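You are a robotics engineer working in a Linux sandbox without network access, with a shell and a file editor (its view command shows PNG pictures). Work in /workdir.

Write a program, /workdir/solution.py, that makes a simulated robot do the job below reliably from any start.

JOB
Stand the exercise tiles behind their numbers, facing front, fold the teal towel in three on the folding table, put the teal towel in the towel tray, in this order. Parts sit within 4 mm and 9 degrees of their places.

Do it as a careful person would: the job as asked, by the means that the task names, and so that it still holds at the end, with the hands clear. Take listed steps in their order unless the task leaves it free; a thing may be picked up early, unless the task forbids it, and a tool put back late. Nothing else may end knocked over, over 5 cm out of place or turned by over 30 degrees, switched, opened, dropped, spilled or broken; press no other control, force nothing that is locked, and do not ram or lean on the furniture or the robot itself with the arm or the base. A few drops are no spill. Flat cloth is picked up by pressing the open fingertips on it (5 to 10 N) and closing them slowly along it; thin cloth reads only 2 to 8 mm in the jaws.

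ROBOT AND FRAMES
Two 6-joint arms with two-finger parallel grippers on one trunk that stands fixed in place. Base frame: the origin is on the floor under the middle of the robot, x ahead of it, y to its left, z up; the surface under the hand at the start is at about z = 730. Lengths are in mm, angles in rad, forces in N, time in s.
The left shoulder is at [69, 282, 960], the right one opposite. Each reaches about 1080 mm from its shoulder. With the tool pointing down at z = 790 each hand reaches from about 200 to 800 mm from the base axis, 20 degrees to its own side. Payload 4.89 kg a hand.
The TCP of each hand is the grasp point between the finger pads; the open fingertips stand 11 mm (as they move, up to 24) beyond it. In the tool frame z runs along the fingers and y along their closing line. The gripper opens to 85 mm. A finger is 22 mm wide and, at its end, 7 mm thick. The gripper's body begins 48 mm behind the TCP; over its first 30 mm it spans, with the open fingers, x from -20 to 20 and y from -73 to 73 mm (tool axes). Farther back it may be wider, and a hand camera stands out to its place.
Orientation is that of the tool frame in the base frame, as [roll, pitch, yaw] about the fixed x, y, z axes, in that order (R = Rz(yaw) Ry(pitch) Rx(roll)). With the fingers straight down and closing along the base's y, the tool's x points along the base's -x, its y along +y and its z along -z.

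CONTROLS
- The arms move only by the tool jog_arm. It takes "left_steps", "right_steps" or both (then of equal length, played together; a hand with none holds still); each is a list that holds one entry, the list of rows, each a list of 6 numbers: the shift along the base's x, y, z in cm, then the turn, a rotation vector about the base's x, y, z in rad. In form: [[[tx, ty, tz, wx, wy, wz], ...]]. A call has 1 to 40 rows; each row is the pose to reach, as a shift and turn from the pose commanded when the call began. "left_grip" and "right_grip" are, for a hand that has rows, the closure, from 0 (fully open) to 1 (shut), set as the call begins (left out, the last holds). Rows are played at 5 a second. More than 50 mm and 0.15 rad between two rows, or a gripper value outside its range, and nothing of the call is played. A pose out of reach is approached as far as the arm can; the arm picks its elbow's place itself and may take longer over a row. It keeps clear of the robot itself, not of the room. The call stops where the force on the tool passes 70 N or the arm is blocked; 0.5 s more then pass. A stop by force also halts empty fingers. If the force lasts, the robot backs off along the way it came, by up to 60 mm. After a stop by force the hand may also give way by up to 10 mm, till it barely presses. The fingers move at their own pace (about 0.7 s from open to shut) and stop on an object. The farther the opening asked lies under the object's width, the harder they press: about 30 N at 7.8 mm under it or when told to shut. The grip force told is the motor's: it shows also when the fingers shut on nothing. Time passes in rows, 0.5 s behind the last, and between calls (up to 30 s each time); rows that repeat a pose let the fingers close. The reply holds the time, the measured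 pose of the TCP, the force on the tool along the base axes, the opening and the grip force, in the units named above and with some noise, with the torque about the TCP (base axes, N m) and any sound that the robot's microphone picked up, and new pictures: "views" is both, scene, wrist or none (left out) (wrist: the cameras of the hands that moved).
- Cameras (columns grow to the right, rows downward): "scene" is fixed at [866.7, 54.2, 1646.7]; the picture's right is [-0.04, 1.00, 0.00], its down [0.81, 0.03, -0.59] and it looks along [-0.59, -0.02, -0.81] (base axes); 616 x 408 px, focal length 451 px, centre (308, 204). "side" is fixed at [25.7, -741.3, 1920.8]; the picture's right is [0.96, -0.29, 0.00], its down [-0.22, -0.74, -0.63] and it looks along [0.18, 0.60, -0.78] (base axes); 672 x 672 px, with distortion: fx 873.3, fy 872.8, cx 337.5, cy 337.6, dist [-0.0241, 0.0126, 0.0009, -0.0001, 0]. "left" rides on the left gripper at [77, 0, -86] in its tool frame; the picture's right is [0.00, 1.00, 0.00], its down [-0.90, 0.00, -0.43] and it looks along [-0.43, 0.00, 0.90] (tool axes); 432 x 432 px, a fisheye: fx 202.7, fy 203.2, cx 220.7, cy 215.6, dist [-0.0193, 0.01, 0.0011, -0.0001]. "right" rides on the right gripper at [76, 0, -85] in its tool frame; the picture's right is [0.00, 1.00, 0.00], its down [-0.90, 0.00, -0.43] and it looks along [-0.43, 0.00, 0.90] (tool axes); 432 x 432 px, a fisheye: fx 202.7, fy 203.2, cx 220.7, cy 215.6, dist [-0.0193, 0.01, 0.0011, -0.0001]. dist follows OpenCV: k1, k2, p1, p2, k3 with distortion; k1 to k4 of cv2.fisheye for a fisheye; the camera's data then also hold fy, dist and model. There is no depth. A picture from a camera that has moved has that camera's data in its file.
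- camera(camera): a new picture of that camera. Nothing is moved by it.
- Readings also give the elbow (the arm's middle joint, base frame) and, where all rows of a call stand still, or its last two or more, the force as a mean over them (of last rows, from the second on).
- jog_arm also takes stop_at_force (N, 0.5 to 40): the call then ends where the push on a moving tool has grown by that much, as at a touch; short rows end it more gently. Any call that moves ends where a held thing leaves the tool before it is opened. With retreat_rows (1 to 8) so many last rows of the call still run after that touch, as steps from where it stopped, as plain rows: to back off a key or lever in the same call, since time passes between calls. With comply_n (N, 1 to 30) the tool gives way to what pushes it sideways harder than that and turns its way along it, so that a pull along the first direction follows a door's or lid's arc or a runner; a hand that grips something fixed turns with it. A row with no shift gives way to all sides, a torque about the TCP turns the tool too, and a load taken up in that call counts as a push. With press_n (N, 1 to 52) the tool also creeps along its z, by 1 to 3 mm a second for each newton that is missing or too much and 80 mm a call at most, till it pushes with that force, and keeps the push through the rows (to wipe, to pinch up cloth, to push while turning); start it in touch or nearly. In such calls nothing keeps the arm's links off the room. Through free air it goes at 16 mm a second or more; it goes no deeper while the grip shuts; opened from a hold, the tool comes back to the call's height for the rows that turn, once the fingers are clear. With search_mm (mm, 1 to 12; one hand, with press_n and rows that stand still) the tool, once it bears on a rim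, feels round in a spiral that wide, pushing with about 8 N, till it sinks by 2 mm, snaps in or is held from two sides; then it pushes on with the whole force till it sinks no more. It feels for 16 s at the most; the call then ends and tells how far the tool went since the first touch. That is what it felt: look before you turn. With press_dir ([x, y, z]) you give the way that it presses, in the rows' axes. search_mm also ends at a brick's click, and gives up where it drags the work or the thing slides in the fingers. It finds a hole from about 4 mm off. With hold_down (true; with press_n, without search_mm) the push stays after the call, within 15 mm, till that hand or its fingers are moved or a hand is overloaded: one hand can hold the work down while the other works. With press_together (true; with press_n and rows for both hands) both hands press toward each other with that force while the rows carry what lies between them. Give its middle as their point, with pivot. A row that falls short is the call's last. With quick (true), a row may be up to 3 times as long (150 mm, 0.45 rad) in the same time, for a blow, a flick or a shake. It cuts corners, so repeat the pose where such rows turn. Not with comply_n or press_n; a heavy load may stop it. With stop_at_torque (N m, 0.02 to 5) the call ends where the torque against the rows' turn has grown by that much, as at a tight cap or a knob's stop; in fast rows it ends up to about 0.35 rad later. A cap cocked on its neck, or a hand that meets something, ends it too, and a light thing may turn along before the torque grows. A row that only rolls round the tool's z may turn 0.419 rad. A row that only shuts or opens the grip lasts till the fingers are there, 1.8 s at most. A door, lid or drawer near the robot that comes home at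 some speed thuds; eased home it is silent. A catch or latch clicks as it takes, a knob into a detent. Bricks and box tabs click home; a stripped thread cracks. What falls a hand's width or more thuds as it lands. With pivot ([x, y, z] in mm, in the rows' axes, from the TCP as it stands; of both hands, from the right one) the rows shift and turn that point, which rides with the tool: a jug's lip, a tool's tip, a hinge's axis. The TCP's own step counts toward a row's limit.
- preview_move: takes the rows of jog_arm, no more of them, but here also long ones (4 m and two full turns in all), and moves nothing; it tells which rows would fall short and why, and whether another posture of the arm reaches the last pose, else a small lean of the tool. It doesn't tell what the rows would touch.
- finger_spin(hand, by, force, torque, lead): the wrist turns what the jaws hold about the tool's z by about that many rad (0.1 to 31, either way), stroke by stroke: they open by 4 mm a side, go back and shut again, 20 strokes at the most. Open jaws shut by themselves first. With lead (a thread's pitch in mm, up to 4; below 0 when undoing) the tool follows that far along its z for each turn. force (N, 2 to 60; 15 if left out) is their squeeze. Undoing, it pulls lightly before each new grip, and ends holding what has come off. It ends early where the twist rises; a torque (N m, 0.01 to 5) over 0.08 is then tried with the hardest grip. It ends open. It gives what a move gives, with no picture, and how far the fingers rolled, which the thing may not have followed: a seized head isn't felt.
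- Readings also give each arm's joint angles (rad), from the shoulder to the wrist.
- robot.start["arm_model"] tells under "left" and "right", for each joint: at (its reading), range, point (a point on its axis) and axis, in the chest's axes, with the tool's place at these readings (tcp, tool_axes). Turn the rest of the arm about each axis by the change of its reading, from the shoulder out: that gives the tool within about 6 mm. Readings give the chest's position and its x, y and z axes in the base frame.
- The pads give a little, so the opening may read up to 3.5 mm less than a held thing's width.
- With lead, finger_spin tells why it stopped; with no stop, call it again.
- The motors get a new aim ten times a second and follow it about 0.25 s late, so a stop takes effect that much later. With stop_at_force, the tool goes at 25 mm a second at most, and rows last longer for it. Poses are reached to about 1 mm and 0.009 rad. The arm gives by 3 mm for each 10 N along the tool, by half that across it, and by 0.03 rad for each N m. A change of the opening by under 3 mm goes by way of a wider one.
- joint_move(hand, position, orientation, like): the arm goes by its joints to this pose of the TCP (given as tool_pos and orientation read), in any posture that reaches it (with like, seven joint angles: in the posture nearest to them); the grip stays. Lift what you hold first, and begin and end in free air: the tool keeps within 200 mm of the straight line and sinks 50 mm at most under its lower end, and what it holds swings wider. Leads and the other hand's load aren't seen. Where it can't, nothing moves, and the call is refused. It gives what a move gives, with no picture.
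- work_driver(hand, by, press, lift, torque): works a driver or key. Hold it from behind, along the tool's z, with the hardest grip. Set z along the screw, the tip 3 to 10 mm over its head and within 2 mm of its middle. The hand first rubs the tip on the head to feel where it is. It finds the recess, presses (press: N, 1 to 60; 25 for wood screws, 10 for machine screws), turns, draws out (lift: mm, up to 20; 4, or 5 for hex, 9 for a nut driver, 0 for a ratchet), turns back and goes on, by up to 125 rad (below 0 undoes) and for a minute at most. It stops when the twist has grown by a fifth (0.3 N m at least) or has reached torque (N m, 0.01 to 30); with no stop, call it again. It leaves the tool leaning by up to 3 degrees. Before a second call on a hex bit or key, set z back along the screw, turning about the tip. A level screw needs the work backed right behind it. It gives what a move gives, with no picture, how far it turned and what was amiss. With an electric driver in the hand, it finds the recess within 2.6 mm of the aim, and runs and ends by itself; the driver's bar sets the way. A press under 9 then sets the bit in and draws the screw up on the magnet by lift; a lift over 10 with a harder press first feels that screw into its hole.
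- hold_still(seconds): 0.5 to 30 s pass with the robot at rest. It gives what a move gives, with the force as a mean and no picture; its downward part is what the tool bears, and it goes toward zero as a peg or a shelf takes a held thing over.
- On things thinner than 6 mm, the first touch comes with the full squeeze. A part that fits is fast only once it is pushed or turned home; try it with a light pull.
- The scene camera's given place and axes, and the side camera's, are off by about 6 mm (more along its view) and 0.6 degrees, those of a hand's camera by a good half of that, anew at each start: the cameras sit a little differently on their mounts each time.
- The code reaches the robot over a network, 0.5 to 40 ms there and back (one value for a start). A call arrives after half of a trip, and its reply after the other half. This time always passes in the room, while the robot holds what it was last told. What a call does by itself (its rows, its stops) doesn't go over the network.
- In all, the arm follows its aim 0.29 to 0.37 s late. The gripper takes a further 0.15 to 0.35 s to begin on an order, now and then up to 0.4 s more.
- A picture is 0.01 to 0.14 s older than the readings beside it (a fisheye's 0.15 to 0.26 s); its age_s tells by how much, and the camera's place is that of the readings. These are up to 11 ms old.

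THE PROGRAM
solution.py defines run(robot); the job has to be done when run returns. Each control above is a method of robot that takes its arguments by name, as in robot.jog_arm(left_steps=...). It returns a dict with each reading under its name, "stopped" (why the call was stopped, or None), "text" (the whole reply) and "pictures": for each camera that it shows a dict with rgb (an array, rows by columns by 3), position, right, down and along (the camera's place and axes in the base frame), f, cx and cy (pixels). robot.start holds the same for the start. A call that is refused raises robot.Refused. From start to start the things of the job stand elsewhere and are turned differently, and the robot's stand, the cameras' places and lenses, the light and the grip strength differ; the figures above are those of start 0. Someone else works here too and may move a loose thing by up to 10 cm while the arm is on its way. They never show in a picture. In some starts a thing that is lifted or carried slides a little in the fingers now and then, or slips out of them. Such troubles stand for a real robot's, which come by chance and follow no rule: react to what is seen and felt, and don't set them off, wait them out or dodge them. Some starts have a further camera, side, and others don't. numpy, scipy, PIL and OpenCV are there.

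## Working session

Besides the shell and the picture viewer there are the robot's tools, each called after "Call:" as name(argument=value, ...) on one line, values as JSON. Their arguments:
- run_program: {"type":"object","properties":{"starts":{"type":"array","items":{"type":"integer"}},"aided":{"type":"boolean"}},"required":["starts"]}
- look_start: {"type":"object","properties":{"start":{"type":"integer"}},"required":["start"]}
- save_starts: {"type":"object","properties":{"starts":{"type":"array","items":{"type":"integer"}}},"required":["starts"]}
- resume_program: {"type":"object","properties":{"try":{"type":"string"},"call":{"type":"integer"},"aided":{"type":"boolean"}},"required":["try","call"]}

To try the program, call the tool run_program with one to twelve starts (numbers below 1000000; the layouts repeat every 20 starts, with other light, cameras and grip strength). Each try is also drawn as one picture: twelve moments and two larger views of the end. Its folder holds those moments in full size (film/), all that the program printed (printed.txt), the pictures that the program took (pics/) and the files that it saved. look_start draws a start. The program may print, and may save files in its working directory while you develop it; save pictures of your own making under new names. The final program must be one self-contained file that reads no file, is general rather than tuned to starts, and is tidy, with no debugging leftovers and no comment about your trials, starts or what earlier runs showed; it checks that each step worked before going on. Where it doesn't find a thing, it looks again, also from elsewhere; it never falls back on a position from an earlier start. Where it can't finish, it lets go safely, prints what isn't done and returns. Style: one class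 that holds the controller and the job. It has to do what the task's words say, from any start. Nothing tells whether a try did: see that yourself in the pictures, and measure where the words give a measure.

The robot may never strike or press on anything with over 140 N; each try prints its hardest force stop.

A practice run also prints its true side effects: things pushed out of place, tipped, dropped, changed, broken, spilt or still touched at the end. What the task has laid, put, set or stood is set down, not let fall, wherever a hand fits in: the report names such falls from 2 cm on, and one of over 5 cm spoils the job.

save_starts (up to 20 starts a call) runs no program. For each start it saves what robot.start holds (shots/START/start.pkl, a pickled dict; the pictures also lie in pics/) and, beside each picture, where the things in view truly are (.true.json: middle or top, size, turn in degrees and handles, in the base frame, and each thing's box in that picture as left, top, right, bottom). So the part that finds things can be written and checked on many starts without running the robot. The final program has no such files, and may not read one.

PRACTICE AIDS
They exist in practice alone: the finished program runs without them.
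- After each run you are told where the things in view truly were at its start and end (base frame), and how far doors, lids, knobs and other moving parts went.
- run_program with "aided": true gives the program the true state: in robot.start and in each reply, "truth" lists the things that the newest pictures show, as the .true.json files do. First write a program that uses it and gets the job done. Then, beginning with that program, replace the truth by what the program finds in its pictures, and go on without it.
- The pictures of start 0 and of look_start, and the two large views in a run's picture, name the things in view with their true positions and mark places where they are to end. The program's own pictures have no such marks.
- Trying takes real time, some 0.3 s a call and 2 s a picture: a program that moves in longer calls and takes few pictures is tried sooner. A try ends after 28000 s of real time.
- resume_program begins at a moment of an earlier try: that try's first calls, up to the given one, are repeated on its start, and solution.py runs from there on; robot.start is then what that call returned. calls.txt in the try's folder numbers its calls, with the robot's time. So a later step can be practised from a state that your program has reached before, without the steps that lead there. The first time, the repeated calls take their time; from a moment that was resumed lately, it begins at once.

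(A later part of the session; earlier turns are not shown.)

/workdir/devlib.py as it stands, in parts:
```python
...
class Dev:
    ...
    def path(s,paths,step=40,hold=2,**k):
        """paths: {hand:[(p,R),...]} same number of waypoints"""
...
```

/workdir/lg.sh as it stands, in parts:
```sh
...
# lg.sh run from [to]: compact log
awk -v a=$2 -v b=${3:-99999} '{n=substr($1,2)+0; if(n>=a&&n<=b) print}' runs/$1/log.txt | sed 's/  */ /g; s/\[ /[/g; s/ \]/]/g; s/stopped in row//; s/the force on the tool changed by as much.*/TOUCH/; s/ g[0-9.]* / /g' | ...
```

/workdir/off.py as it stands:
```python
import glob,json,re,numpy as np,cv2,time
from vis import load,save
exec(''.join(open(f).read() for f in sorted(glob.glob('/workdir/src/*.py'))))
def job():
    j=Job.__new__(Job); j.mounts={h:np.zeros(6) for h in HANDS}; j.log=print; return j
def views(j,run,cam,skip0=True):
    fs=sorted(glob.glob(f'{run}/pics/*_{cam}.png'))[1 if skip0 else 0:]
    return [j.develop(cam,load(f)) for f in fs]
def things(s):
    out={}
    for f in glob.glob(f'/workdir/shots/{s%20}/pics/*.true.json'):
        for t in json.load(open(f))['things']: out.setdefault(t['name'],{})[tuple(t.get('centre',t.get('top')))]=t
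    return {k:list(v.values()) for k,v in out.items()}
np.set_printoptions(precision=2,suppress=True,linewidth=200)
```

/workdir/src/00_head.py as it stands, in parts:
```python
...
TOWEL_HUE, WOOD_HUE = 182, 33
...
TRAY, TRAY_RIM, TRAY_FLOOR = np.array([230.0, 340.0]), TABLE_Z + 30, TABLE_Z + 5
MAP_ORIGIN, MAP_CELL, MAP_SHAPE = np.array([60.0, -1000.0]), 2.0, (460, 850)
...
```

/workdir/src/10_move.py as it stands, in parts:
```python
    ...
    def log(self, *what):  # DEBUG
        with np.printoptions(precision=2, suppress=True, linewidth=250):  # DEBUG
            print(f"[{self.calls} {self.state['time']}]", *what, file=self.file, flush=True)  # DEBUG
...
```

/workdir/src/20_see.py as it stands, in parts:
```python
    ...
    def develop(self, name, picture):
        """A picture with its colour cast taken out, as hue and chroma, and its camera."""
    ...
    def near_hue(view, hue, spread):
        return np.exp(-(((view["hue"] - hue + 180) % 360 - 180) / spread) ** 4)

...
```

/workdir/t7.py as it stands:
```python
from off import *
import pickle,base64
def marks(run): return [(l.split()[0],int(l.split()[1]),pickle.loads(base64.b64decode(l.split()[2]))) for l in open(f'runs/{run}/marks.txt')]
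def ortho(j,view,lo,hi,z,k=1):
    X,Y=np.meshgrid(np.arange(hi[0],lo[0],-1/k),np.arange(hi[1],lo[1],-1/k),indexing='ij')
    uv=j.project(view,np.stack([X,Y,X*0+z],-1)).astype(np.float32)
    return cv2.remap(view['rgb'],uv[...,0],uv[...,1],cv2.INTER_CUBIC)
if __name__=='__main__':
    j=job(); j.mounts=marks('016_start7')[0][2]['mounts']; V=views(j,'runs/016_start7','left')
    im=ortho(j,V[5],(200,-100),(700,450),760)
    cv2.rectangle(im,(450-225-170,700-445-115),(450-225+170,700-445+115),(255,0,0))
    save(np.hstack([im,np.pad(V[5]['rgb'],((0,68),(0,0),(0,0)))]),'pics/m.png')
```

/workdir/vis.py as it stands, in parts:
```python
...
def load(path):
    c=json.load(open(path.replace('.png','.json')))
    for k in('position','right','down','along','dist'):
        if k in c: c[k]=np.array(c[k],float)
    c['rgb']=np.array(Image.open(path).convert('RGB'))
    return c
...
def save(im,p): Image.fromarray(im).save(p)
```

Call:
run_program(starts=[31,37,22,27,20,34], aided=true)

```text
start 31: the program ran to its end; ended at 507 s after 286 calls; force stops 0; side effects: none; picture: runs/025_start31/film.png
truly, at the start (base frame, mm): exercise stand middle [539.0, -2.0, 743.0], turned -98.0 degrees; exercise tile middle [651.0, 32.0, 777.0], turned -94.0 degrees; exercise tile middle [643.0, -73.0, 777.0], turned -94.0 degrees; exercise tile middle [666.0, 244.0, 777.0], turned -94.0 degrees; exercise tile middle [647.0, -21.0, 777.0], turned -94.0 degrees; exercise tile middle [662.0, 191.0, 777.0], turned -94.0 degrees; exercise tile middle [655.0, 85.0, 777.0], turned -94.0 degrees; exercise tile middle [659.0, 138.0, 777.0], turned -94.0 degrees; teal towel middle [351.0, -251.0, 750.0], its own corners [[349.0, -277.0, 733.0], [418.0, -353.0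, 737.0], [436.0, -131.0, 743.0], [172.0, -191.0, 733.0]], 33% lying open; folding table top [585.0, -395.0, 730.0], turned -90.0 degrees; towel tray top [345.0, 125.0, 735.0], turned -90.0 degrees; purple shorts middle [827.0, -379.0, 768.0], its own corners (two of the hem, then the upper outer ends) [[782.0, -368.0, 736.0], [787.0, -498.0, 736.0], [892.0, -499.0, 741.0], [921.0, -352.0, 737.0]], the middle of its top edge [845.0, -455.0, 736.0], 18% lying open; wash basket middle [836.0, -250.0, 772.0], turned -91.0 degrees; tile holder middle [651.0, 85.0, 743.0], turned -94.0 degrees; towel tray middle [345.0, 125.0, 745.0], turned -90.0 degrees; thumb nut middle [529.0, 405.0, 737.0], turned -90.0 degrees
truly, at the end (base frame, mm): exercise stand middle [539.0, -4.0, 743.0], turned -98.0 degrees; exercise tile middle [566.0, 153.0, 777.0], turned -98.0 degrees; exercise tile middle [557.0, 100.0, 777.0], turned -98.0 degrees; exercise tile middle [551.0, 47.0, 777.0], turned -98.0 degrees; exercise tile middle [543.0, -5.0, 777.0], turned -98.0 degrees; exercise tile middle [535.0, -57.0, 777.0], turned -98.0 degrees; exercise tile middle [528.0, -110.0, 777.0], turned -98.0 degrees; exercise tile middle [519.0, -162.0, 777.0], turned -98.0 degrees; teal towel middle [351.0, 135.0, 747.0], its own corners [[419.0, -10.0, 758.0], [417.0, 278.0, 767.0], [298.0, 282.0, 745.0], [294.0, 0.0, 746.0]], 32% lying open; folding table top [585.0, -395.0, 730.0], turned -90.0 degrees; towel tray top [345.0, 125.0, 735.0], turned -90.0 degrees; keeper strip middle [600.0, 560.0, 746.0], turned -90.0 degrees; keeper strip middle [600.0, 512.0, 746.0], turned -90.0 degrees; thumb nut middle [475.0, 405.0, 737.0], turned -90.0 degrees; side rail middle [600.0, 605.0, 747.0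], turned -90.0 degrees; keeper strip middle [600.0, 464.0, 746.0], turned -90.0 degrees
Stopped: the tray is not to be seen.
Not done: put the towel in the tray.

start 37: the program ran to its end; ended at 507 s after 287 calls; force stops 0; side effects: none; picture: runs/025_start37/film.png
truly, at the start (base frame, mm): exercise stand middle [574.0, 25.0, 743.0], turned -89.0 degrees; exercise tile middle [656.0, -19.0, 777.0], turned -91.0 degrees; exercise tile middle [654.0, -125.0, 777.0], turned -91.0 degrees; exercise tile middle [659.0, 193.0, 777.0], turned -91.0 degrees; exercise tile middle [655.0, -72.0, 777.0], turned -91.0 degrees; exercise tile middle [658.0, 140.0, 777.0], turned -91.0 degrees; exercise tile middle [657.0, 34.0, 777.0], turned -91.0 degrees; exercise tile middle [657.0, 87.0, 777.0], turned -91.0 degrees; teal towel middle [401.0, -301.0, 750.0], its own corners [[399.0, -327.0, 733.0], [468.0, -402.0, 737.0], [486.0, -181.0, 743.0], [222.0, -241.0, 733.0]], 33% lying open; folding table top [635.0, -445.0, 730.0], turned -90.0 degrees; towel tray top [395.0, 75.0, 735.0], turned -90.0 degrees; tile holder middle [653.0, 34.0, 743.0], turned -91.0 degrees; towel tray middle [395.0, 75.0, 745.0], turned -90.0 degrees; thumb nut middle [525.0, 355.0, 737.0], turned -90.0 degrees; thumb nut middle [579.0, 355.0, 737.0], turned -90.0 degrees; thumb nut middle [633.0, 355.0, 737.0], turned -90.0 degrees
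truly, at the end (base frame, mm): exercise stand middle [575.0, 24.0, 743.0], turned -89.0 degrees; exercise tile middle [575.0, 182.0, 777.0], turned -88.0 degrees; exercise tile middle [576.0, 129.0, 777.0], turned -89.0 degrees; exercise tile middle [578.0, 77.0, 777.0], turned -89.0 degrees; exercise tile middle [579.0, 23.0, 777.0], turned -89.0 degrees; exercise tile middle [579.0, -30.0, 777.0], turned -89.0 degrees; exercise tile middle [581.0, -83.0, 777.0], turned -88.0 degrees; exercise tile middle [583.0, -134.0, 777.0], turned -89.0 degrees; teal towel middle [402.0, 84.0, 744.0], its own corners [[479.0, -65.0, 747.0], [480.0, 226.0, 753.0], [336.0, 228.0, 749.0], [346.0, -61.0, 744.0]], 34% lying open; folding table top [635.0, -445.0, 730.0], turned -90.0 degrees; towel tray top [395.0, 75.0, 735.0], turned -90.0 degrees; side rail middle [650.0, 555.0, 747.0], turned -90.0 degrees; keeper strip middle [650.0, 510.0, 746.0], turned -90.0 degrees; thumb nut middle [525.0, 355.0, 737.0], turned -90.0 degrees; side rail middle [650.0, 605.0, 747.0], turned -90.0 degrees; keeper strip middle [650.0, 462.0, 746.0], turned -90.0 degrees
Stopped: the tray is not to be seen.
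Not done: put the towel in the tray.

start 22: the program ran to its end; ended at 456 s after 260 calls; force stops 0; side effects: none; picture: runs/025_start22/film.png
truly, at the start (base frame, mm): exercise stand middle [592.0, 14.0, 743.0], turned -93.0 degrees; exercise tile middle [684.0, 15.0, 777.0], turned -90.0 degrees; exercise tile middle [684.0, -91.0, 777.0], turned -90.0 degrees; exercise tile middle [684.0, 227.0, 777.0], turned -90.0 degrees; exercise tile middle [684.0, -38.0, 777.0], turned -90.0 degrees; exercise tile middle [684.0, 174.0, 777.0], turned -90.0 degrees; exercise tile middle [684.0, 68.0, 777.0], turned -90.0 degrees; exercise tile middle [684.0, 121.0, 777.0], turned -90.0 degrees; teal towel middle [401.0, -301.0, 750.0], its own corners [[399.0, -327.0, 733.0], [468.0, -402.0, 737.0], [486.0, -181.0, 743.0], [222.0, -241.0, 733.0]], 33% lying open; folding table top [635.0, -445.0, 730.0], turned -90.0 degrees; towel tray top [395.0, 75.0, 735.0], turned -90.0 degrees; tile holder middle [680.0, 68.0, 743.0], turned -90.0 degrees; thumb nut middle [633.0, 355.0, 737.0], turned -90.0 degrees; towel tray middle [395.0, 75.0, 745.0], turned -90.0 degrees; thumb nut middle [579.0, 355.0, 737.0], turned -90.0 degrees; thumb nut middle [687.0, 355.0, 737.0], turned -90.0 degrees
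truly, at the end (base frame, mm): exercise stand middle [592.0, 12.0, 743.0], turned -93.0 degrees; exercise tile middle [605.0, 170.0, 777.0], turned -93.0 degrees; exercise tile middle [601.0, 116.0, 777.0], turned -93.0 degrees; exercise tile middle [598.0, 64.0, 777.0], turned -93.0 degrees; exercise tile middle [595.0, 11.0, 777.0], turned -93.0 degrees; exercise tile middle [592.0, -42.0, 777.0], turned -93.0 degrees; exercise tile middle [589.0, -94.0, 777.0], turned -94.0 degrees; exercise tile middle [586.0, -148.0, 777.0], turned -93.0 degrees; teal towel middle [400.0, 84.0, 744.0], its own corners [[338.0, -60.0, 744.0], [336.0, 227.0, 745.0], [476.0, 228.0, 753.0], [476.0, -64.0, 751.0]], 34% lying open; folding table top [635.0, -445.0, 730.0], turned -90.0 degrees; towel tray top [395.0, 75.0, 735.0], turned -90.0 degrees; side rail middle [650.0, 555.0, 747.0], turned -90.0 degrees; keeper strip middle [650.0, 510.0, 746.0], turned -90.0 degrees; side rail middle [650.0, 605.0, 747.0], turned -90.0 degrees; thumb nut middle [525.0, 355.0, 737.0], turned -90.0 degrees; keeper strip middle [650.0, 462.0, 746.0], turned -90.0 degrees
Stopped: the tray is not to be seen.
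Not done: put the towel in the tray.

start 27: the program ran to its end; ended at 467 s after 260 calls; force stops 0; side effects: none; picture: runs/025_start27/film.png
truly, at the start (base frame, mm): exercise stand middle [625.0, 194.0, 743.0], turned -88.0 degrees; exercise tile middle [716.0, 154.0, 777.0], turned -90.0 degrees; exercise tile middle [715.0, 48.0, 777.0], turned -90.0 degrees; exercise tile middle [717.0, 366.0, 777.0], turned -90.0 degrees; exercise tile middle [715.0, 101.0, 777.0], turned -90.0 degrees; exercise tile middle [717.0, 313.0, 777.0], turned -90.0 degrees; exercise tile middle [716.0, 207.0, 777.0], turned -90.0 degrees; exercise tile middle [716.0, 260.0, 777.0], turned -90.0 degrees; teal towel middle [451.0, -151.0, 750.0], its own corners [[449.0, -177.0, 733.0], [518.0, -253.0, 737.0], [536.0, -31.0, 743.0], [272.0, -91.0, 733.0]], 33% lying open; folding table top [685.0, -295.0, 730.0], turned -90.0 degrees; towel tray top [445.0, 225.0, 735.0], turned -90.0 degrees; tile holder middle [712.0, 207.0, 743.0], turned -90.0 degrees; thumb nut middle [629.0, 505.0, 737.0], turned -90.0 degrees; thumb nut middle [683.0, 505.0, 737.0], turned -90.0 degrees; thumb nut middle [575.0, 505.0, 737.0], turned -90.0 degrees; thumb nut middle [737.0, 505.0, 737.0], turned -90.0 degrees
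truly, at the end (base frame, mm): exercise stand middle [624.0, 193.0, 743.0], turned -88.0 degrees; exercise tile middle [623.0, 351.0, 777.0], turned -88.0 degrees; exercise tile middle [624.0, 298.0, 777.0], turned -88.0 degrees; exercise tile middle [627.0, 245.0, 777.0], turned -88.0 degrees; exercise tile middle [629.0, 192.0, 777.0], turned -88.0 degrees; exercise tile middle [630.0, 140.0, 777.0], turned -88.0 degrees; exercise tile middle [632.0, 86.0, 777.0], turned -87.0 degrees; exercise tile middle [635.0, 33.0, 777.0], turned -88.0 degrees; teal towel middle [448.0, 228.0, 744.0], its own corners [[386.0, 82.0, 746.0], [383.0, 373.0, 744.0], [521.0, 374.0, 744.0], [529.0, 85.0, 748.0]], 34% lying open; folding table top [685.0, -295.0, 730.0], turned -90.0 degrees; towel tray top [445.0, 225.0, 735.0], turned -90.0 degrees; thumb nut middle [575.0, 505.0, 737.0], turned -90.0 degrees; thumb nut middle [629.0, 505.0, 737.0], turned -90.0 degrees; folded grey shorts middle [471.0, -810.0, 754.0], turned -89.0 degrees; folded grey shorts middle [463.0, -813.0, 738.0], turned -91.0 degrees; thumb nut middle [683.0, 505.0, 737.0], turned -90.0 degrees
Stopped: the tray is not to be seen.
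Not done: put the towel in the tray.

start 20: the program ran to its end; ended at 469 s after 259 calls; force stops 0; side effects: none; picture: runs/025_start20/film.png
truly, at the start (base frame, mm): exercise stand middle [517.0, 91.0, 743.0], turned -92.0 degrees; exercise tile middle [605.0, 93.0, 777.0], turned -92.0 degrees; exercise tile middle [601.0, -13.0, 777.0], turned -92.0 degrees; exercise tile middle [612.0, 305.0, 777.0], turned -92.0 degrees; exercise tile middle [603.0, 40.0, 777.0], turned -92.0 degrees; exercise tile middle [610.0, 252.0, 777.0], turned -92.0 degrees; exercise tile middle [607.0, 146.0, 777.0], turned -92.0 degrees; exercise tile middle [609.0, 199.0, 777.0], turned -92.0 degrees; teal towel middle [351.0, -201.0, 750.0], its own corners [[349.0, -227.0, 733.0], [418.0, -303.0, 737.0], [436.0, -81.0, 743.0], [172.0, -141.0, 733.0]], 33% lying open; folding table top [585.0, -345.0, 730.0], turned -90.0 degrees; towel tray top [345.0, 175.0, 735.0], turned -90.0 degrees; tile holder middle [603.0, 146.0, 743.0], turned -92.0 degrees; towel tray middle [345.0, 175.0, 745.0], turned -90.0 degrees; thumb nut middle [529.0, 455.0, 737.0], turned -90.0 degrees; thumb nut middle [583.0, 455.0, 737.0], turned -90.0 degrees; thumb nut middle [475.0, 455.0, 737.0], turned -90.0 degrees
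truly, at the end (base frame, mm): exercise stand middle [517.0, 89.0, 743.0], turned -92.0 degrees; exercise tile middle [528.0, 247.0, 777.0], turned -93.0 degrees; exercise tile middle [525.0, 194.0, 777.0], turned -93.0 degrees; exercise tile middle [523.0, 141.0, 777.0], turned -92.0 degrees; exercise tile middle [521.0, 88.0, 777.0], turned -93.0 degrees; exercise tile middle [518.0, 35.0, 777.0], turned -93.0 degrees; exercise tile middle [517.0, -18.0, 777.0], turned -92.0 degrees; exercise tile middle [513.0, -71.0, 777.0], turned -92.0 degrees; teal towel middle [345.0, 181.0, 744.0], its own corners [[279.0, 36.0, 749.0], [282.0, 324.0, 746.0], [424.0, 324.0, 746.0], [420.0, 33.0, 743.0]], 33% lying open; folding table top [585.0, -345.0, 730.0], turned -90.0 degrees; towel tray top [345.0, 175.0, 735.0], turned -90.0 degrees; thumb nut middle [475.0, 455.0, 737.0], turned -90.0 degrees; thumb nut middle [529.0, 455.0, 737.0], turned -90.0 degrees; keeper strip middle [600.0, 562.0, 746.0], turned -90.0 degrees; keeper strip middle [600.0, 514.0, 746.0], turned -90.0 degrees; keeper strip middle [600.0, 610.0, 746.0], turned -90.0 degrees
Stopped: the tray is not to be seen.
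Not done: put the towel in the tray.

start 34: the program ran to its end; ended at 644 s after 338 calls; force stops 0; side effects: none; picture: runs/025_start34/film.png
truly, at the start (base frame, mm): exercise stand middle [517.0, 223.0, 743.0], turned -92.0 degrees; exercise tile middle [619.0, 195.0, 777.0], turned -87.0 degrees; exercise tile middle [624.0, 89.0, 777.0], turned -87.0 degrees; exercise tile middle [608.0, 406.0, 777.0], turned -87.0 degrees; exercise tile middle [621.0, 142.0, 777.0], turned -87.0 degrees; exercise tile middle [611.0, 353.0, 777.0], turned -87.0 degrees; exercise tile middle [616.0, 248.0, 777.0], turned -87.0 degrees; exercise tile middle [613.0, 300.0, 777.0], turned -87.0 degrees; teal towel middle [351.0, -101.0, 750.0], its own corners [[349.0, -127.0, 733.0], [418.0, -203.0, 737.0], [436.0, 19.0, 743.0], [172.0, -41.0, 733.0]], 33% lying open; folding table top [585.0, -245.0, 730.0], turned -90.0 degrees; towel tray top [345.0, 275.0, 735.0], turned -90.0 degrees; tile holder middle [612.0, 247.0, 743.0], turned -87.0 degrees; thumb nut middle [529.0, 555.0, 737.0], turned -90.0 degrees; thumb nut middle [583.0, 555.0, 737.0], turned -90.0 degrees; thumb nut middle [475.0, 555.0, 737.0], turned -90.0 degrees; thumb nut middle [637.0, 555.0, 737.0], turned -90.0 degrees
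truly, at the end (base frame, mm): exercise stand middle [517.0, 222.0, 743.0], turned -92.0 degrees; exercise tile middle [527.0, 380.0, 777.0], turned -92.0 degrees; exercise tile middle [524.0, 327.0, 777.0], turned -92.0 degrees; exercise tile middle [523.0, 274.0, 777.0], turned -92.0 degrees; exercise tile middle [520.0, 221.0, 777.0], turned -92.0 degrees; exercise tile middle [520.0, 168.0, 777.0], turned -92.0 degrees; exercise tile middle [516.0, 115.0, 777.0], turned -92.0 degrees; exercise tile middle [515.0, 62.0, 777.0], turned -92.0 degrees; teal towel middle [347.0, 277.0, 744.0], its own corners [[419.0, 132.0, 745.0], [427.0, 419.0, 760.0], [287.0, 426.0, 746.0], [281.0, 137.0, 744.0]], 34% lying open; folding table top [585.0, -245.0, 730.0], turned -90.0 degrees; towel tray top [345.0, 275.0, 735.0], turned -90.0 degrees; thumb nut middle [475.0, 555.0, 737.0], turned -90.0 degrees; thumb nut middle [529.0, 555.0, 737.0], turned -90.0 degrees; thumb nut middle [583.0, 555.0, 737.0], turned -90.0 degrees; keeper strip middle [600.0, 614.0, 746.0], turned -90.0 degrees; stopwatch middle [601.0, -630.0, 739.0], turned -82.0 degrees
Stopped: the tray is not to be seen.
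Not done: put the towel in the tray.
```

```bash
cd /workdir && for s in 31 37 22 27 20 34; do echo "== $s"; grep -v "jog\|look\|gap\| in \[\|check\|held\|over slot\|\] tile \|preview every\|mark\|corners\|hang \[\|snap pinched\|tray?" runs/025_start$s/log.txt | sed 's/  */ /g' | grep -v "stands\|snap" | cut -c1-150; done
```

```text
== 31
[11 17.5] stand [543.19 -2.95 755.81] [-0.14 -0.99 -0. ] 0.9928571428571429 [-1.36 -1.96 -7.69 0.11 0.2 0.06]
[151 231.3] tray (array([345., 125.]), array([1., 0.])) front 191.0
[155 236.9] towel [ 314.59 -241.24] [1. 0.03] [274.12 231.17] 42962 0.678
[159 241.6] towel [ 316.01 -242.59] [1. 0.07] [272.36 235.21] 43400 0.677
[159 241.6] STEP 0 folds 0 opened False setbacks 0
[170 273.5] span 223.8
[181 298.5] towel [ 504.48 -424.1 ] [ 1. -0.05] [293.21 321.33] 84112 0.893
[181 298.5] STEP 1 folds 0 opened True setbacks 0
[185 304.3] still there 52 0 0 0
[193 322.6] span 274.59999999999997
[204 347.4] towel [ 487.58 -403.54] [ 1. -0.04] [326.06 309.91] 94860 0.939
[204 347.4] STEP 2 folds 1 opened True setbacks 0
[208 353.1] still there 40 0 0 0
[216 372.1] span 264.00000000000006
[227 396.9] towel [ 490.91 -421.14] [1. 0.02] [300.79 308.33] 88020 0.949
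[227 396.9] STEP 3 folds 1 opened True setbacks 0
[231 402.5] still there 42 0 0 0
[245 436.2] towel [ 552. -428.] [1. 0.] [148. 320.] 44864 0.947
[245 436.2] STEP 4 folds 2 opened True setbacks 0
[247 440.1] tray (array([345., 124.]), array([1., 0.])) front 191.0
[251 445.1] still there 28 0 0 0
[268 481.1] towel [348.23 133.53] [1. 0.02] [148.17 306.06] 42664 0.941
[268 481.1] STEP 5 folds 2 opened True setbacks 0
== 37
[11 16.8] stand [578.75 24.29 755.96] [ 0.02 -1. -0. ] 0.9857142857142858 [ 1.22 -0.17 3.23 -0.53 0.29 -0.22]
[156 234.7] tray (array([395., 75.]), array([1., 0.])) front 241.0
[160 239.7] towel [ 366.06 -293.37] [1. 0.07] [268.67 236.76] 43290 0.681
[160 239.7] STEP 0 folds 0 opened False setbacks 0
[171 271.5] span 223.10000000000002
[182 296.5] towel [ 507.23 -394.89] [ 1. -0.07] [293.99 320.75] 83160 0.882
[182 296.5] STEP 1 folds 0 opened True setbacks 0
[186 302.9] still there 46 0 0 0
[194 325.7] span 264.80000000000007
[205 350.2] towel [ 494.32 -369.98] [ 1. -0.07] [299.4 318.53] 87166 0.914
[205 350.2] STEP 2 folds 1 opened True setbacks 0
[209 356.0] still there 34 0 0 0
[217 374.2] span 266.99999999999994
[228 398.8] towel [ 489.24 -385.33] [1. 0.02] [312.69 302.77] 90826 0.959
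[228 398.8] STEP 3 folds 1 opened True setbacks 0
[232 404.6] still there 21 0 0 0
[246 436.3] towel [ 559.83 -387.9 ] [1. 0.01] [159.26 315.24] 47972 0.956
[246 436.3] STEP 4 folds 2 opened True setbacks 0
[248 440.0] tray (array([396., 75.]), array([1., 0.])) front 241.0
[252 444.6] still there 40 0 0 0
[269 480.4] towel [405. 79.] [1. 0.] [158. 302.] 45472 0.953
[269 480.4] STEP 5 folds 2 opened True setbacks 0
== 22
[11 17.2] stand [596.06 12.65 755.99] [-0.06 -1. -0. ] 0.9964285714285714 [-1.13 -1.35 -3.75 0.01 -0.12 0.07]
[152 231.8] tray (array([393., 74.]), array([1., 0.])) front 241.0
[156 237.0] towel [ 365.53 -292.3 ] [1. 0.04] [275.14 233.81] 43342 0.674
[156 237.0] STEP 0 folds 0 opened False setbacks 0
[167 265.6] span 227.99999999999994
[178 290.7] towel [ 505.31 -415.89] [ 1. -0.04] [293.6 314.24] 80930 0.877
[178 290.7] STEP 1 folds 0 opened True setbacks 0
[182 296.7] still there 14 0 0 0
[190 319.9] span 270.70000000000005
[201 344.5] towel [ 491. -398.] [1. 0.] [310. 300.] 90972 0.978
[201 344.5] STEP 2 folds 1 opened True setbacks 0
[205 350.4] still there 43 0 0 0
[219 385.5] towel [ 561. -405.] [1. 0.] [158. 314.] 47772 0.963
[219 385.5] STEP 3 folds 2 opened True setbacks 0
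[221 389.2] tray (array([394., 74.]), array([1., 0.])) front 241.0
[225 394.0] still there 36 0 0 0
[242 429.7] towel [402. 81.] [1. 0.] [156. 302.] 45306 0.962
[242 429.7] STEP 4 folds 2 opened True setbacks 0
== 27
[11 19.3] stand [628.53 193.59 756.16] [ 0.04 -1. -0. ] 0.9660714285714286 [ 0.87 3.65 -1.5 -0.3 0.22 -0.27]
[152 243.3] tray (array([445., 224.]), array([1., 0.])) front 291.0
[156 248.5] towel [ 415.98 -143.69] [1. 0.08] [271.81 237.45] 43354 0.672
[156 248.5] STEP 0 folds 0 opened False setbacks 0
[167 277.0] span 220.6
[178 302.4] towel [ 532.55 -217.67] [ 1. -0.1] [294.24 327.25] 82518 0.857
[178 302.4] STEP 1 folds 0 opened True setbacks 0
[182 308.3] still there 52 1 0 0
[190 327.7] span 265.9
[201 353.0] towel [ 507. -213.] [1. 0.] [310. 298.] 89774 0.972
[201 353.0] STEP 2 folds 1 opened True setbacks 0
[205 358.6] still there 38 0 0 0
[219 394.1] towel [ 577. -215.] [1. 0.] [158. 302.] 46778 0.98
[219 394.1] STEP 3 folds 2 opened True setbacks 0
[221 398.1] tray (array([440.08, 224.41]), array([1. , 0.02])) front 291.0
[225 403.0] still there 13 0 0 0
[242 440.1] towel [449.72 226.48] [1. 0.03] [155.62 302.92] 45286 0.961
[242 440.1] STEP 4 folds 2 opened True setbacks 0
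== 20
[11 18.0] stand [521.01 91.12 755.72] [-0.04 -1. -0. ] 0.9803571428571428 [ 1.42 3.61 -1.61 -0.17 0.25 0.49]
[151 240.4] tray (array([345., 174.]), array([1., 0.])) front 191.0
[155 245.8] towel [ 314.6 -191.2] [1. 0.04] [269.67 231.62] 42892 0.687
[155 245.8] STEP 0 folds 0 opened False setbacks 0
[166 275.2] span 216.7
[177 300.7] towel [ 505.31 -334.85] [ 1. -0.08] [297.26 306.58] 84684 0.929
[177 300.7] STEP 1 folds 0 opened True setbacks 0
[181 306.9] still there 46 0 0 0
[189 329.2] span 267.29999999999995
[200 354.1] towel [ 486. -321.] [1. 0.] [312. 302.] 90768 0.963
[200 354.1] STEP 2 folds 1 opened True setbacks 0
[204 360.1] still there 56 0 0 0
[218 395.7] towel [ 558. -323.] [1. 0.] [160. 306.] 47616 0.973
[218 395.7] STEP 3 folds 2 opened True setbacks 0
[220 400.1] tray (array([341., 174.]), array([1., 0.])) front 191.0
[224 405.0] still there 60 0 0 0
[241 442.4] towel [347. 180.] [1. 0.] [158. 304.] 46014 0.958
[241 442.4] STEP 4 folds 2 opened True setbacks 0
== 34
[11 19.8] stand [521.53 222.37 756.47] [-0.03 -1. -0. ] 0.9910714285714286 [ 1.43 -0.91 1.56 -0.1 -0.23 0.04]
[161 258.3] tray (array([345., 275.]), array([1., 0.])) front 191.0
[165 263.5] towel [313.41 -92.42] [1. 0.04] [274.52 234.13] 43034 0.67
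[165 263.5] STEP 0 folds 0 opened False setbacks 0
[176 292.8] span 222.4
[187 318.4] towel [ 506.07 -204.34] [ 1. -0.04] [293.3 311.2] 83660 0.917
[187 318.4] STEP 1 folds 0 opened True setbacks 0
[191 324.3] still there 21 0 0 0
[199 347.4] span 269.1
[210 372.7] towel [ 487.41 -176.23] [ 1. -0.06] [326.72 309.07] 94204 0.933
[210 372.7] STEP 2 folds 1 opened True setbacks 0
[214 378.6] still there 23 0 0 0
[222 400.9] span 268.5
[233 426.2] towel [ 486.71 -191.9 ] [1. 0.03] [327.68 309.4 ] 93816 0.925
[233 426.2] STEP 3 folds 1 opened True setbacks 0
[237 432.0] still there 28 0 0 0
[245 451.2] span 261.2
[256 476.5] towel [ 486.13 -174.52] [ 1. -0.05] [326.85 314.66] 95068 0.924
[256 476.5] STEP 4 folds 1 opened True setbacks 0
[260 482.1] still there 34 0 0 0
[268 504.7] span 266.1
[279 530.1] towel [ 492. -189.] [1. 0.] [308. 302.] 90412 0.972
[279 530.1] STEP 5 folds 1 opened True setbacks 0
[283 536.0] still there 30 0 0 0
[297 567.8] towel [ 566. -189.] [1. 0.] [160. 306.] 45978 0.939
[297 567.8] STEP 6 folds 2 opened True setbacks 0
[299 572.2] tray (array([345., 275.]), array([1., 0.])) front 191.0
[303 577.3] still there 66 0 0 0
[320 615.7] towel [349.21 273.8 ] [ 1. -0.03] [156.13 307.95] 45440 0.945
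[320 615.7] STEP 7 folds 2 opened True setbacks 0
```

```bash
cd /workdir && for s in 31 20 34; do grep "tray?" runs/025_start$s/log.txt | tail -n +3 | head -8 | cut -c1-120; echo; done; for s in 31 37 22 27 20 34; do ls runs/025_start$s/film | tail -3 | tr '\n' ' '; done; cat tl.py | head -30
```

```text
[270 482.9] tray? [345. 124.] [1. 0.] [234. 336.] 0.34864672364672367
[270 482.9] tray? [519. 620.] [1. 0.] [110. 156.] 0.8820515769579392
[270 482.9] tray? [392. 286.] [1. 0.] [120.  12.] 0.6722222222222223
[270 482.9] tray? [533.  55.] [1. 0.] [34. 26.] 0.8076923076923077
[270 482.9] tray? [533. 103.] [1. 0.] [18. 30.] 0.8592592592592593
[272 484.7] tray? [345. 124.] [1. 0.] [230. 336.] 0.3337215320910973
[272 484.7] tray? [533. 629.] [1. 0.] [138. 138.] 0.9213400546103759
[272 484.7] tray? [564.22  37.72] [ 0.99 -0.12] [39.69 62.02] 0.6987500521845817

[243 444.2] tray? [343. 174.] [1. 0.] [226. 336.] 0.19645490939738727
[243 444.2] tray? [524. 651.] [1. 0.] [108.  94.] 0.8940110323089047
[243 444.2] tray? [455. 200.] [1. 0.] [ 10. 256.] 0.7078125
[243 444.2] tray? [537. 196.] [1. 0.] [34. 52.] 0.8393665158371041
[243 444.2] tray? [535. 139.] [1. 0.] [34. 50.] 0.8188235294117647
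[245 445.9] tray? [338. 174.] [1. 0.] [216. 336.] 0.23578042328042328
[245 445.9] tray? [544. 650.] [1. 0.] [148.  96.] 0.9192004504504504
[245 445.9] tray? [539. 197.] [1. 0.] [38. 54.] 0.8333333333333334

[299 572.2] tray? [345. 275.] [1. 0.] [230. 338.] 0.926575765371752
[322 617.5] tray? [342.62 274.98] [1.   0.02] [225.97 340.63] 0.22288336756673116
[322 617.5] tray? [520. 272.] [1. 0.] [60. 52.] 0.7038461538461539
[322 617.5] tray? [535. 333.] [1. 0.] [30. 50.] 0.8386666666666667
[322 617.5] tray? [455. 319.] [1. 0.] [ 10. 134.] 0.6298507462686567
[322 617.5] tray? [411. 437.] [1. 0.] [86. 14.] 0.6611295681063123
[324 619.7] tray? [345. 273.] [1. 0.] [230. 338.] 0.2685361461281194
[324 619.7] tray? [526.91 320.84] [ 0.98 -0.17] [ 56.65 135.2 ] 0.4825125263315854

09_409s.png 10_472s.png 11_507s.png 09_427s.png 10_455s.png 11_507s.png 09_335s.png 10_398s.png 11_456s.png 09_328s.png 10_413s.png 11_467s.png 09_344s.png 10_409s.png 11_469s.png 09_520s.png 10_588s.png 11_644s.png """tl.py out run:k ... : rectified view of the k-th last left picture pairs of runs"""
from t7 import *
import sys
ims=[]
for a in sys.argv[2:]:
    run,ks=a.split(':'); j=job(); j.mounts=marks(run)[0][2]['mounts']
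    fs=sorted(glob.glob(f'runs/{run}/pics/*_left.png'))
    for k in ks.split(','):
        k=int(k); V=[j.develop('left',load(f)) for f in fs[len(fs)-2*k-2:len(fs)-2*k]]
        o=j.spot_towel(V); c=(o.min(0)+o.max(0))/2; lo,hi=c-190,c+190
        im=ortho(j,V[1],lo,hi,738); im=np.clip(im*1.3,0,255).astype(np.uint8)
        cv2.putText(im,f'{run}:{k}',(3,12),0,.45,(255,0,0)); ims.append(im[:380,:380])
n=int(sys.argv[1]); ims+=[ims[0]*0]*(-len(ims)%n)
save(np.vstack([np.hstack(ims[i:i+n]) for i in range(0,len(ims),n)]),'pics/m.png')
```

```bash
cd /workdir && cat t7.py | head -30; cat > tm.py <<'EOF'
"""tm.py cols run:mark ... : rectified second view before a mark (stepN)"""
from t7 import *
import sys
def pics_before(run,call):
    n=0; k=0
    # pictures are numbered in their own way: count the left-camera looks up to this call
    for l in open(f'runs/{run}/log.txt'):
        m=re.match(r'\[(\d+) [\d.]+\]   look left',l)
        if m and int(m.group(1))<=call: k+=1
    fs=sorted(glob.glob(f'runs/{run}/pics/*_left.png'))
    if os.path.basename(fs[0]).startswith('000'): fs=fs[1:]
    return fs[:k]
import os
if __name__=='__main__':
    ims=[]
    for a in sys.argv[2:]:
        run,ks=a.split(':'); j=job(); M={m[0]:m for m in marks(run)}
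        for k in ks.split(','):
            name,call,keep=M['step'+k] if k!='e' else marks(run)[-1]; j.mounts=keep['mounts']
            V=j.develop('left',load(pics_before(run,int(call))[-1])); o=keep['o']
            c=(o.min(0)+o.max(0))/2; lo,hi=c-200,c+200
            im=ortho(j,V,lo,hi,738); im=np.clip(im*1.4,0,255).astype(np.uint8)
            cv2.putText(im,f'{run}:{name}',(3,12),0,.45,(255,0,0)); ims.append(im[:400,:400])
    n=int(sys.argv[1]); ims+=[ims[0]*0]*(-len(ims)%n)
    save(np.vstack([np.hstack(ims[i:i+n]) for i in range(0,len(ims),n)]),'pics/m.png')
EOF
python3 tm.py 4 025_start31:1,2,3,4 025_start34:1,2,3,5 025_start31:e 025_start34:e 025_start22:e 025_start20:e
```

```text
from off import *
import pickle,base64
def marks(run): return [(l.split()[0],int(l.split()[1]),pickle.loads(base64.b64decode(l.split()[2]))) for l in open(f'runs/{run}/marks.txt')]
def ortho(j,view,lo,hi,z,k=1):
    X,Y=np.meshgrid(np.arange(hi[0],lo[0],-1/k),np.arange(hi[1],lo[1],-1/k),indexing='ij')
    uv=j.project(view,np.stack([X,Y,X*0+z],-1)).astype(np.float32)
    return cv2.remap(view['rgb'],uv[...,0],uv[...,1],cv2.INTER_CUBIC)
if __name__=='__main__':
    j=job(); j.mounts=marks('016_start7')[0][2]['mounts']; V=views(j,'runs/016_start7','left')
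    im=ortho(j,V[5],(200,-100),(700,450),760)
    cv2.rectangle(im,(450-225-170,700-445-115),(450-225+170,700-445+115),(255,0,0))
    save(np.hstack([im,np.pad(V[5]['rgb'],((0,68),(0,0),(0,0)))]),'pics/m.png')
```

View /workdir/pics/m.png

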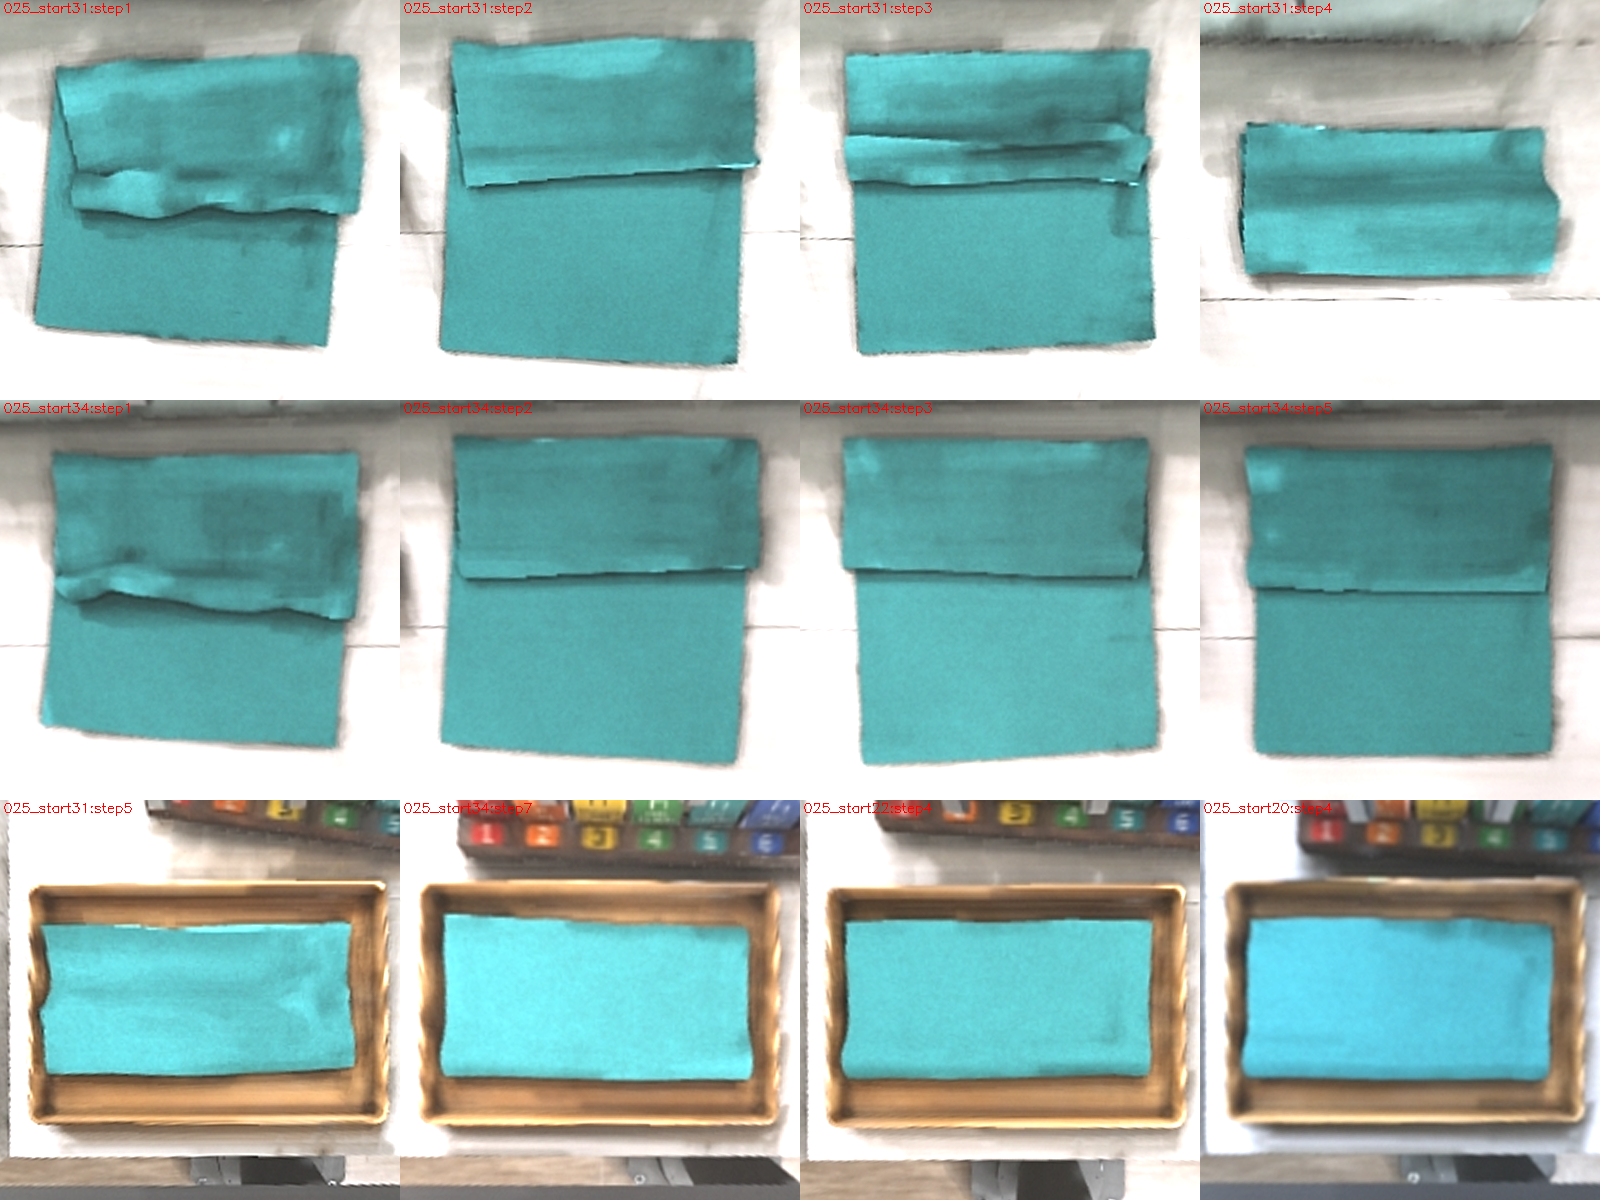

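```bash
cd /workdir && cat > t11.py <<'EOF'
import re,sys,glob,numpy as np
np.set_printoptions(precision=0,suppress=True,linewidth=220)
for run in sys.argv[1:]:
  for d in sorted(glob.glob('runs/'+run)):
    L=open(d+'/log.txt').read().split('\n'); pos={}; st=None
    for l in L:
        for h,p,w,g in re.findall(r' ([lr]) \[([^\]]*)\] F\[[^\]]*\] w([\d.]+) g([\d.]+)',l): pos[h]=(np.array(p.split(),float),float(w),float(g))
        if 'STEP' in l: st=l.split('STEP')[1].split()[0]
        m=re.search(r'snap (\w+) \((\[\[.*\]\])',l)
        if m and st and st!='0':
            c=np.array(eval(m.group(2)),float)
            if m.group(1)=='pinched': pin=(pos['l'],pos['r'],c)
            if m.group(1)=='hanging':
                o=np.argsort(-c[:,2]); top=c[o[:2]]; bot=c[o[2:]]; top=top[np.argsort(-top[:,1])]; bot=bot[np.argsort(-bot[:,1])]
                print(d[5:],st,'w',pin[0][1:],pin[1][1:],pos['l'][1:],pos['r'][1:],'top',top[0]-pos['l'][0],top[1]-pos['r'][0],'bot',bot[0]-pos['l'][0],bot[1]-pos['r'][0],end=' ')
                hang=True
        m=re.search(r'\] towel \[.*\] \[(.*)\] \[(.*)\] (\d+) ([\d.]+)',l)
        if m and locals().get('hang'): print('->',np.array(m.group(2).split(),float),m.group(4)); hang=False
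EOF
python3 t11.py '025_*'
```

```text
025_start20 1 w (4.3, 27.6) (6.3, 7.0) (4.3, 27.7) (4.4, 27.8) top [ -0.  12. -20.] [ -2. -16. -22.] bot [  13.    8. -448.] [   4.  -15. -450.] -> [312. 302.] 0.963
025_start22 1 w (4.6, 26.9) (6.2, 6.9) (4.6, 27.0) (5.7, 5.1) top [ -0.  14. -20.] [ -2. -13. -20.] bot [   2.   10. -447.] [  -9.  -10. -450.] -> [310. 300.] 0.978
025_start27 1 w (4.2, 30.7) (4.3, 31.0) (4.2, 30.9) (4.3, 31.2) top [ -0.  16. -21.] [ -1. -15. -20.] bot [   6.   11. -449.] [   1.  -15. -450.] -> [310. 298.] 0.972
025_start31 1 w (4.0, 32.9) (4.6, 32.8) (4.0, 33.0) (3.8, 33.3) top [ -0.  10. -24.] [  1.  -4. -11.] bot [   7.   28. -446.] [  -5.   12. -464.] -> [326. 310.] 0.939
025_start31 2 w (4.1, 32.6) (6.2, 23.7) (4.1, 33.2) (4.0, 32.4) top [ -0.  10. -25.] [ -1. -13. -11.] bot [  34.   -9. -445.] [ -24.  -25. -432.] -> [301. 308.] 0.949
025_start34 1 w (6.0, 8.7) (6.1, 5.4) (4.3, 32.7) (2.1, 32.5) top [ -1.  14. -21.] [ -0. -12.  -9.] bot [  18.   31. -448.] [  -7.   12. -465.] -> [327. 309.] 0.933
025_start34 2 w (7.7, 5.9) (4.3, 32.6) (2.8, 33.0) (4.3, 32.4) top [ -0.  12. -11.] [ -0.  -7. -22.] bot [   5.   -7. -463.] [ -22.  -24. -448.] -> [328. 309.] 0.925
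025_start34 3 w (4.6, 33.1) (3.3, 33.2) (4.6, 33.7) (3.0, 32.4) top [ -1.  12. -22.] [ -0. -18. -14.] bot [  28.   34. -447.] [   6.    9. -462.] -> [327. 315.] 0.924
025_start34 4 w (5.9, 9.0) (4.1, 33.0) (3.9, 33.0) (4.0, 32.9) top [ -2.  12. -23.] [ -1. -16. -22.] bot [  32.    8. -447.] [  12.  -15. -448.] -> [308. 302.] 0.972
025_start37 1 w (6.1, 16.4) (5.9, 8.6) (4.6, 31.0) (4.5, 30.4) top [ -1.   6. -24.] [ -1. -14. -22.] bot [   9.   47. -422.] [  -3.   21. -447.] -> [299. 319.] 0.914
025_start37 2 w (4.2, 30.2) (4.5, 31.0) (4.2, 31.1) (4.5, 30.2) top [ -2.  15. -24.] [ -1. -13. -22.] bot [  18.   10. -444.] [   6.  -13. -451.] -> [313. 303.] 0.959
```

```bash
cd /workdir && cat > t12.py <<'EOF'
from tm import *
ims=[]
for s in (31,37,22,27,20,34):
    run=f'025_start{s}'; j=job(); j.log=lambda *a:None; M=marks(run); j.mounts=M[-1][2]['mounts']
    call=M[-1][1]
    fs=pics_before(run,call+2); V=j.develop('left',load(fs[-1]))
    chart=j.chart(V,V["chroma"]*j.near_hue(V,WOOD_HUE,16),TRAY_RIM)
    c=((M[-1][2]['tray'][0]-MAP_ORIGIN)/2).astype(int); cr=lambda a:a[c[0]-80:c[0]+110,c[1]-110:c[1]+110][::-1,::-1]
    a=cr(np.nan_to_num(chart)); sat=cr(np.nan_to_num(j.chart(V,V["saturation"]*j.near_hue(V,WOOD_HUE,16),TRAY_RIM)))
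    ims.append(np.vstack([a*500,(a>0.16)*255,(a>0.11)*255,sat*300]).clip(0,255))
save(np.dstack([np.hstack(ims).astype(np.uint8)]*3),'pics/m.png')
EOF
python3 t12.py
```

```text
(no output)
```

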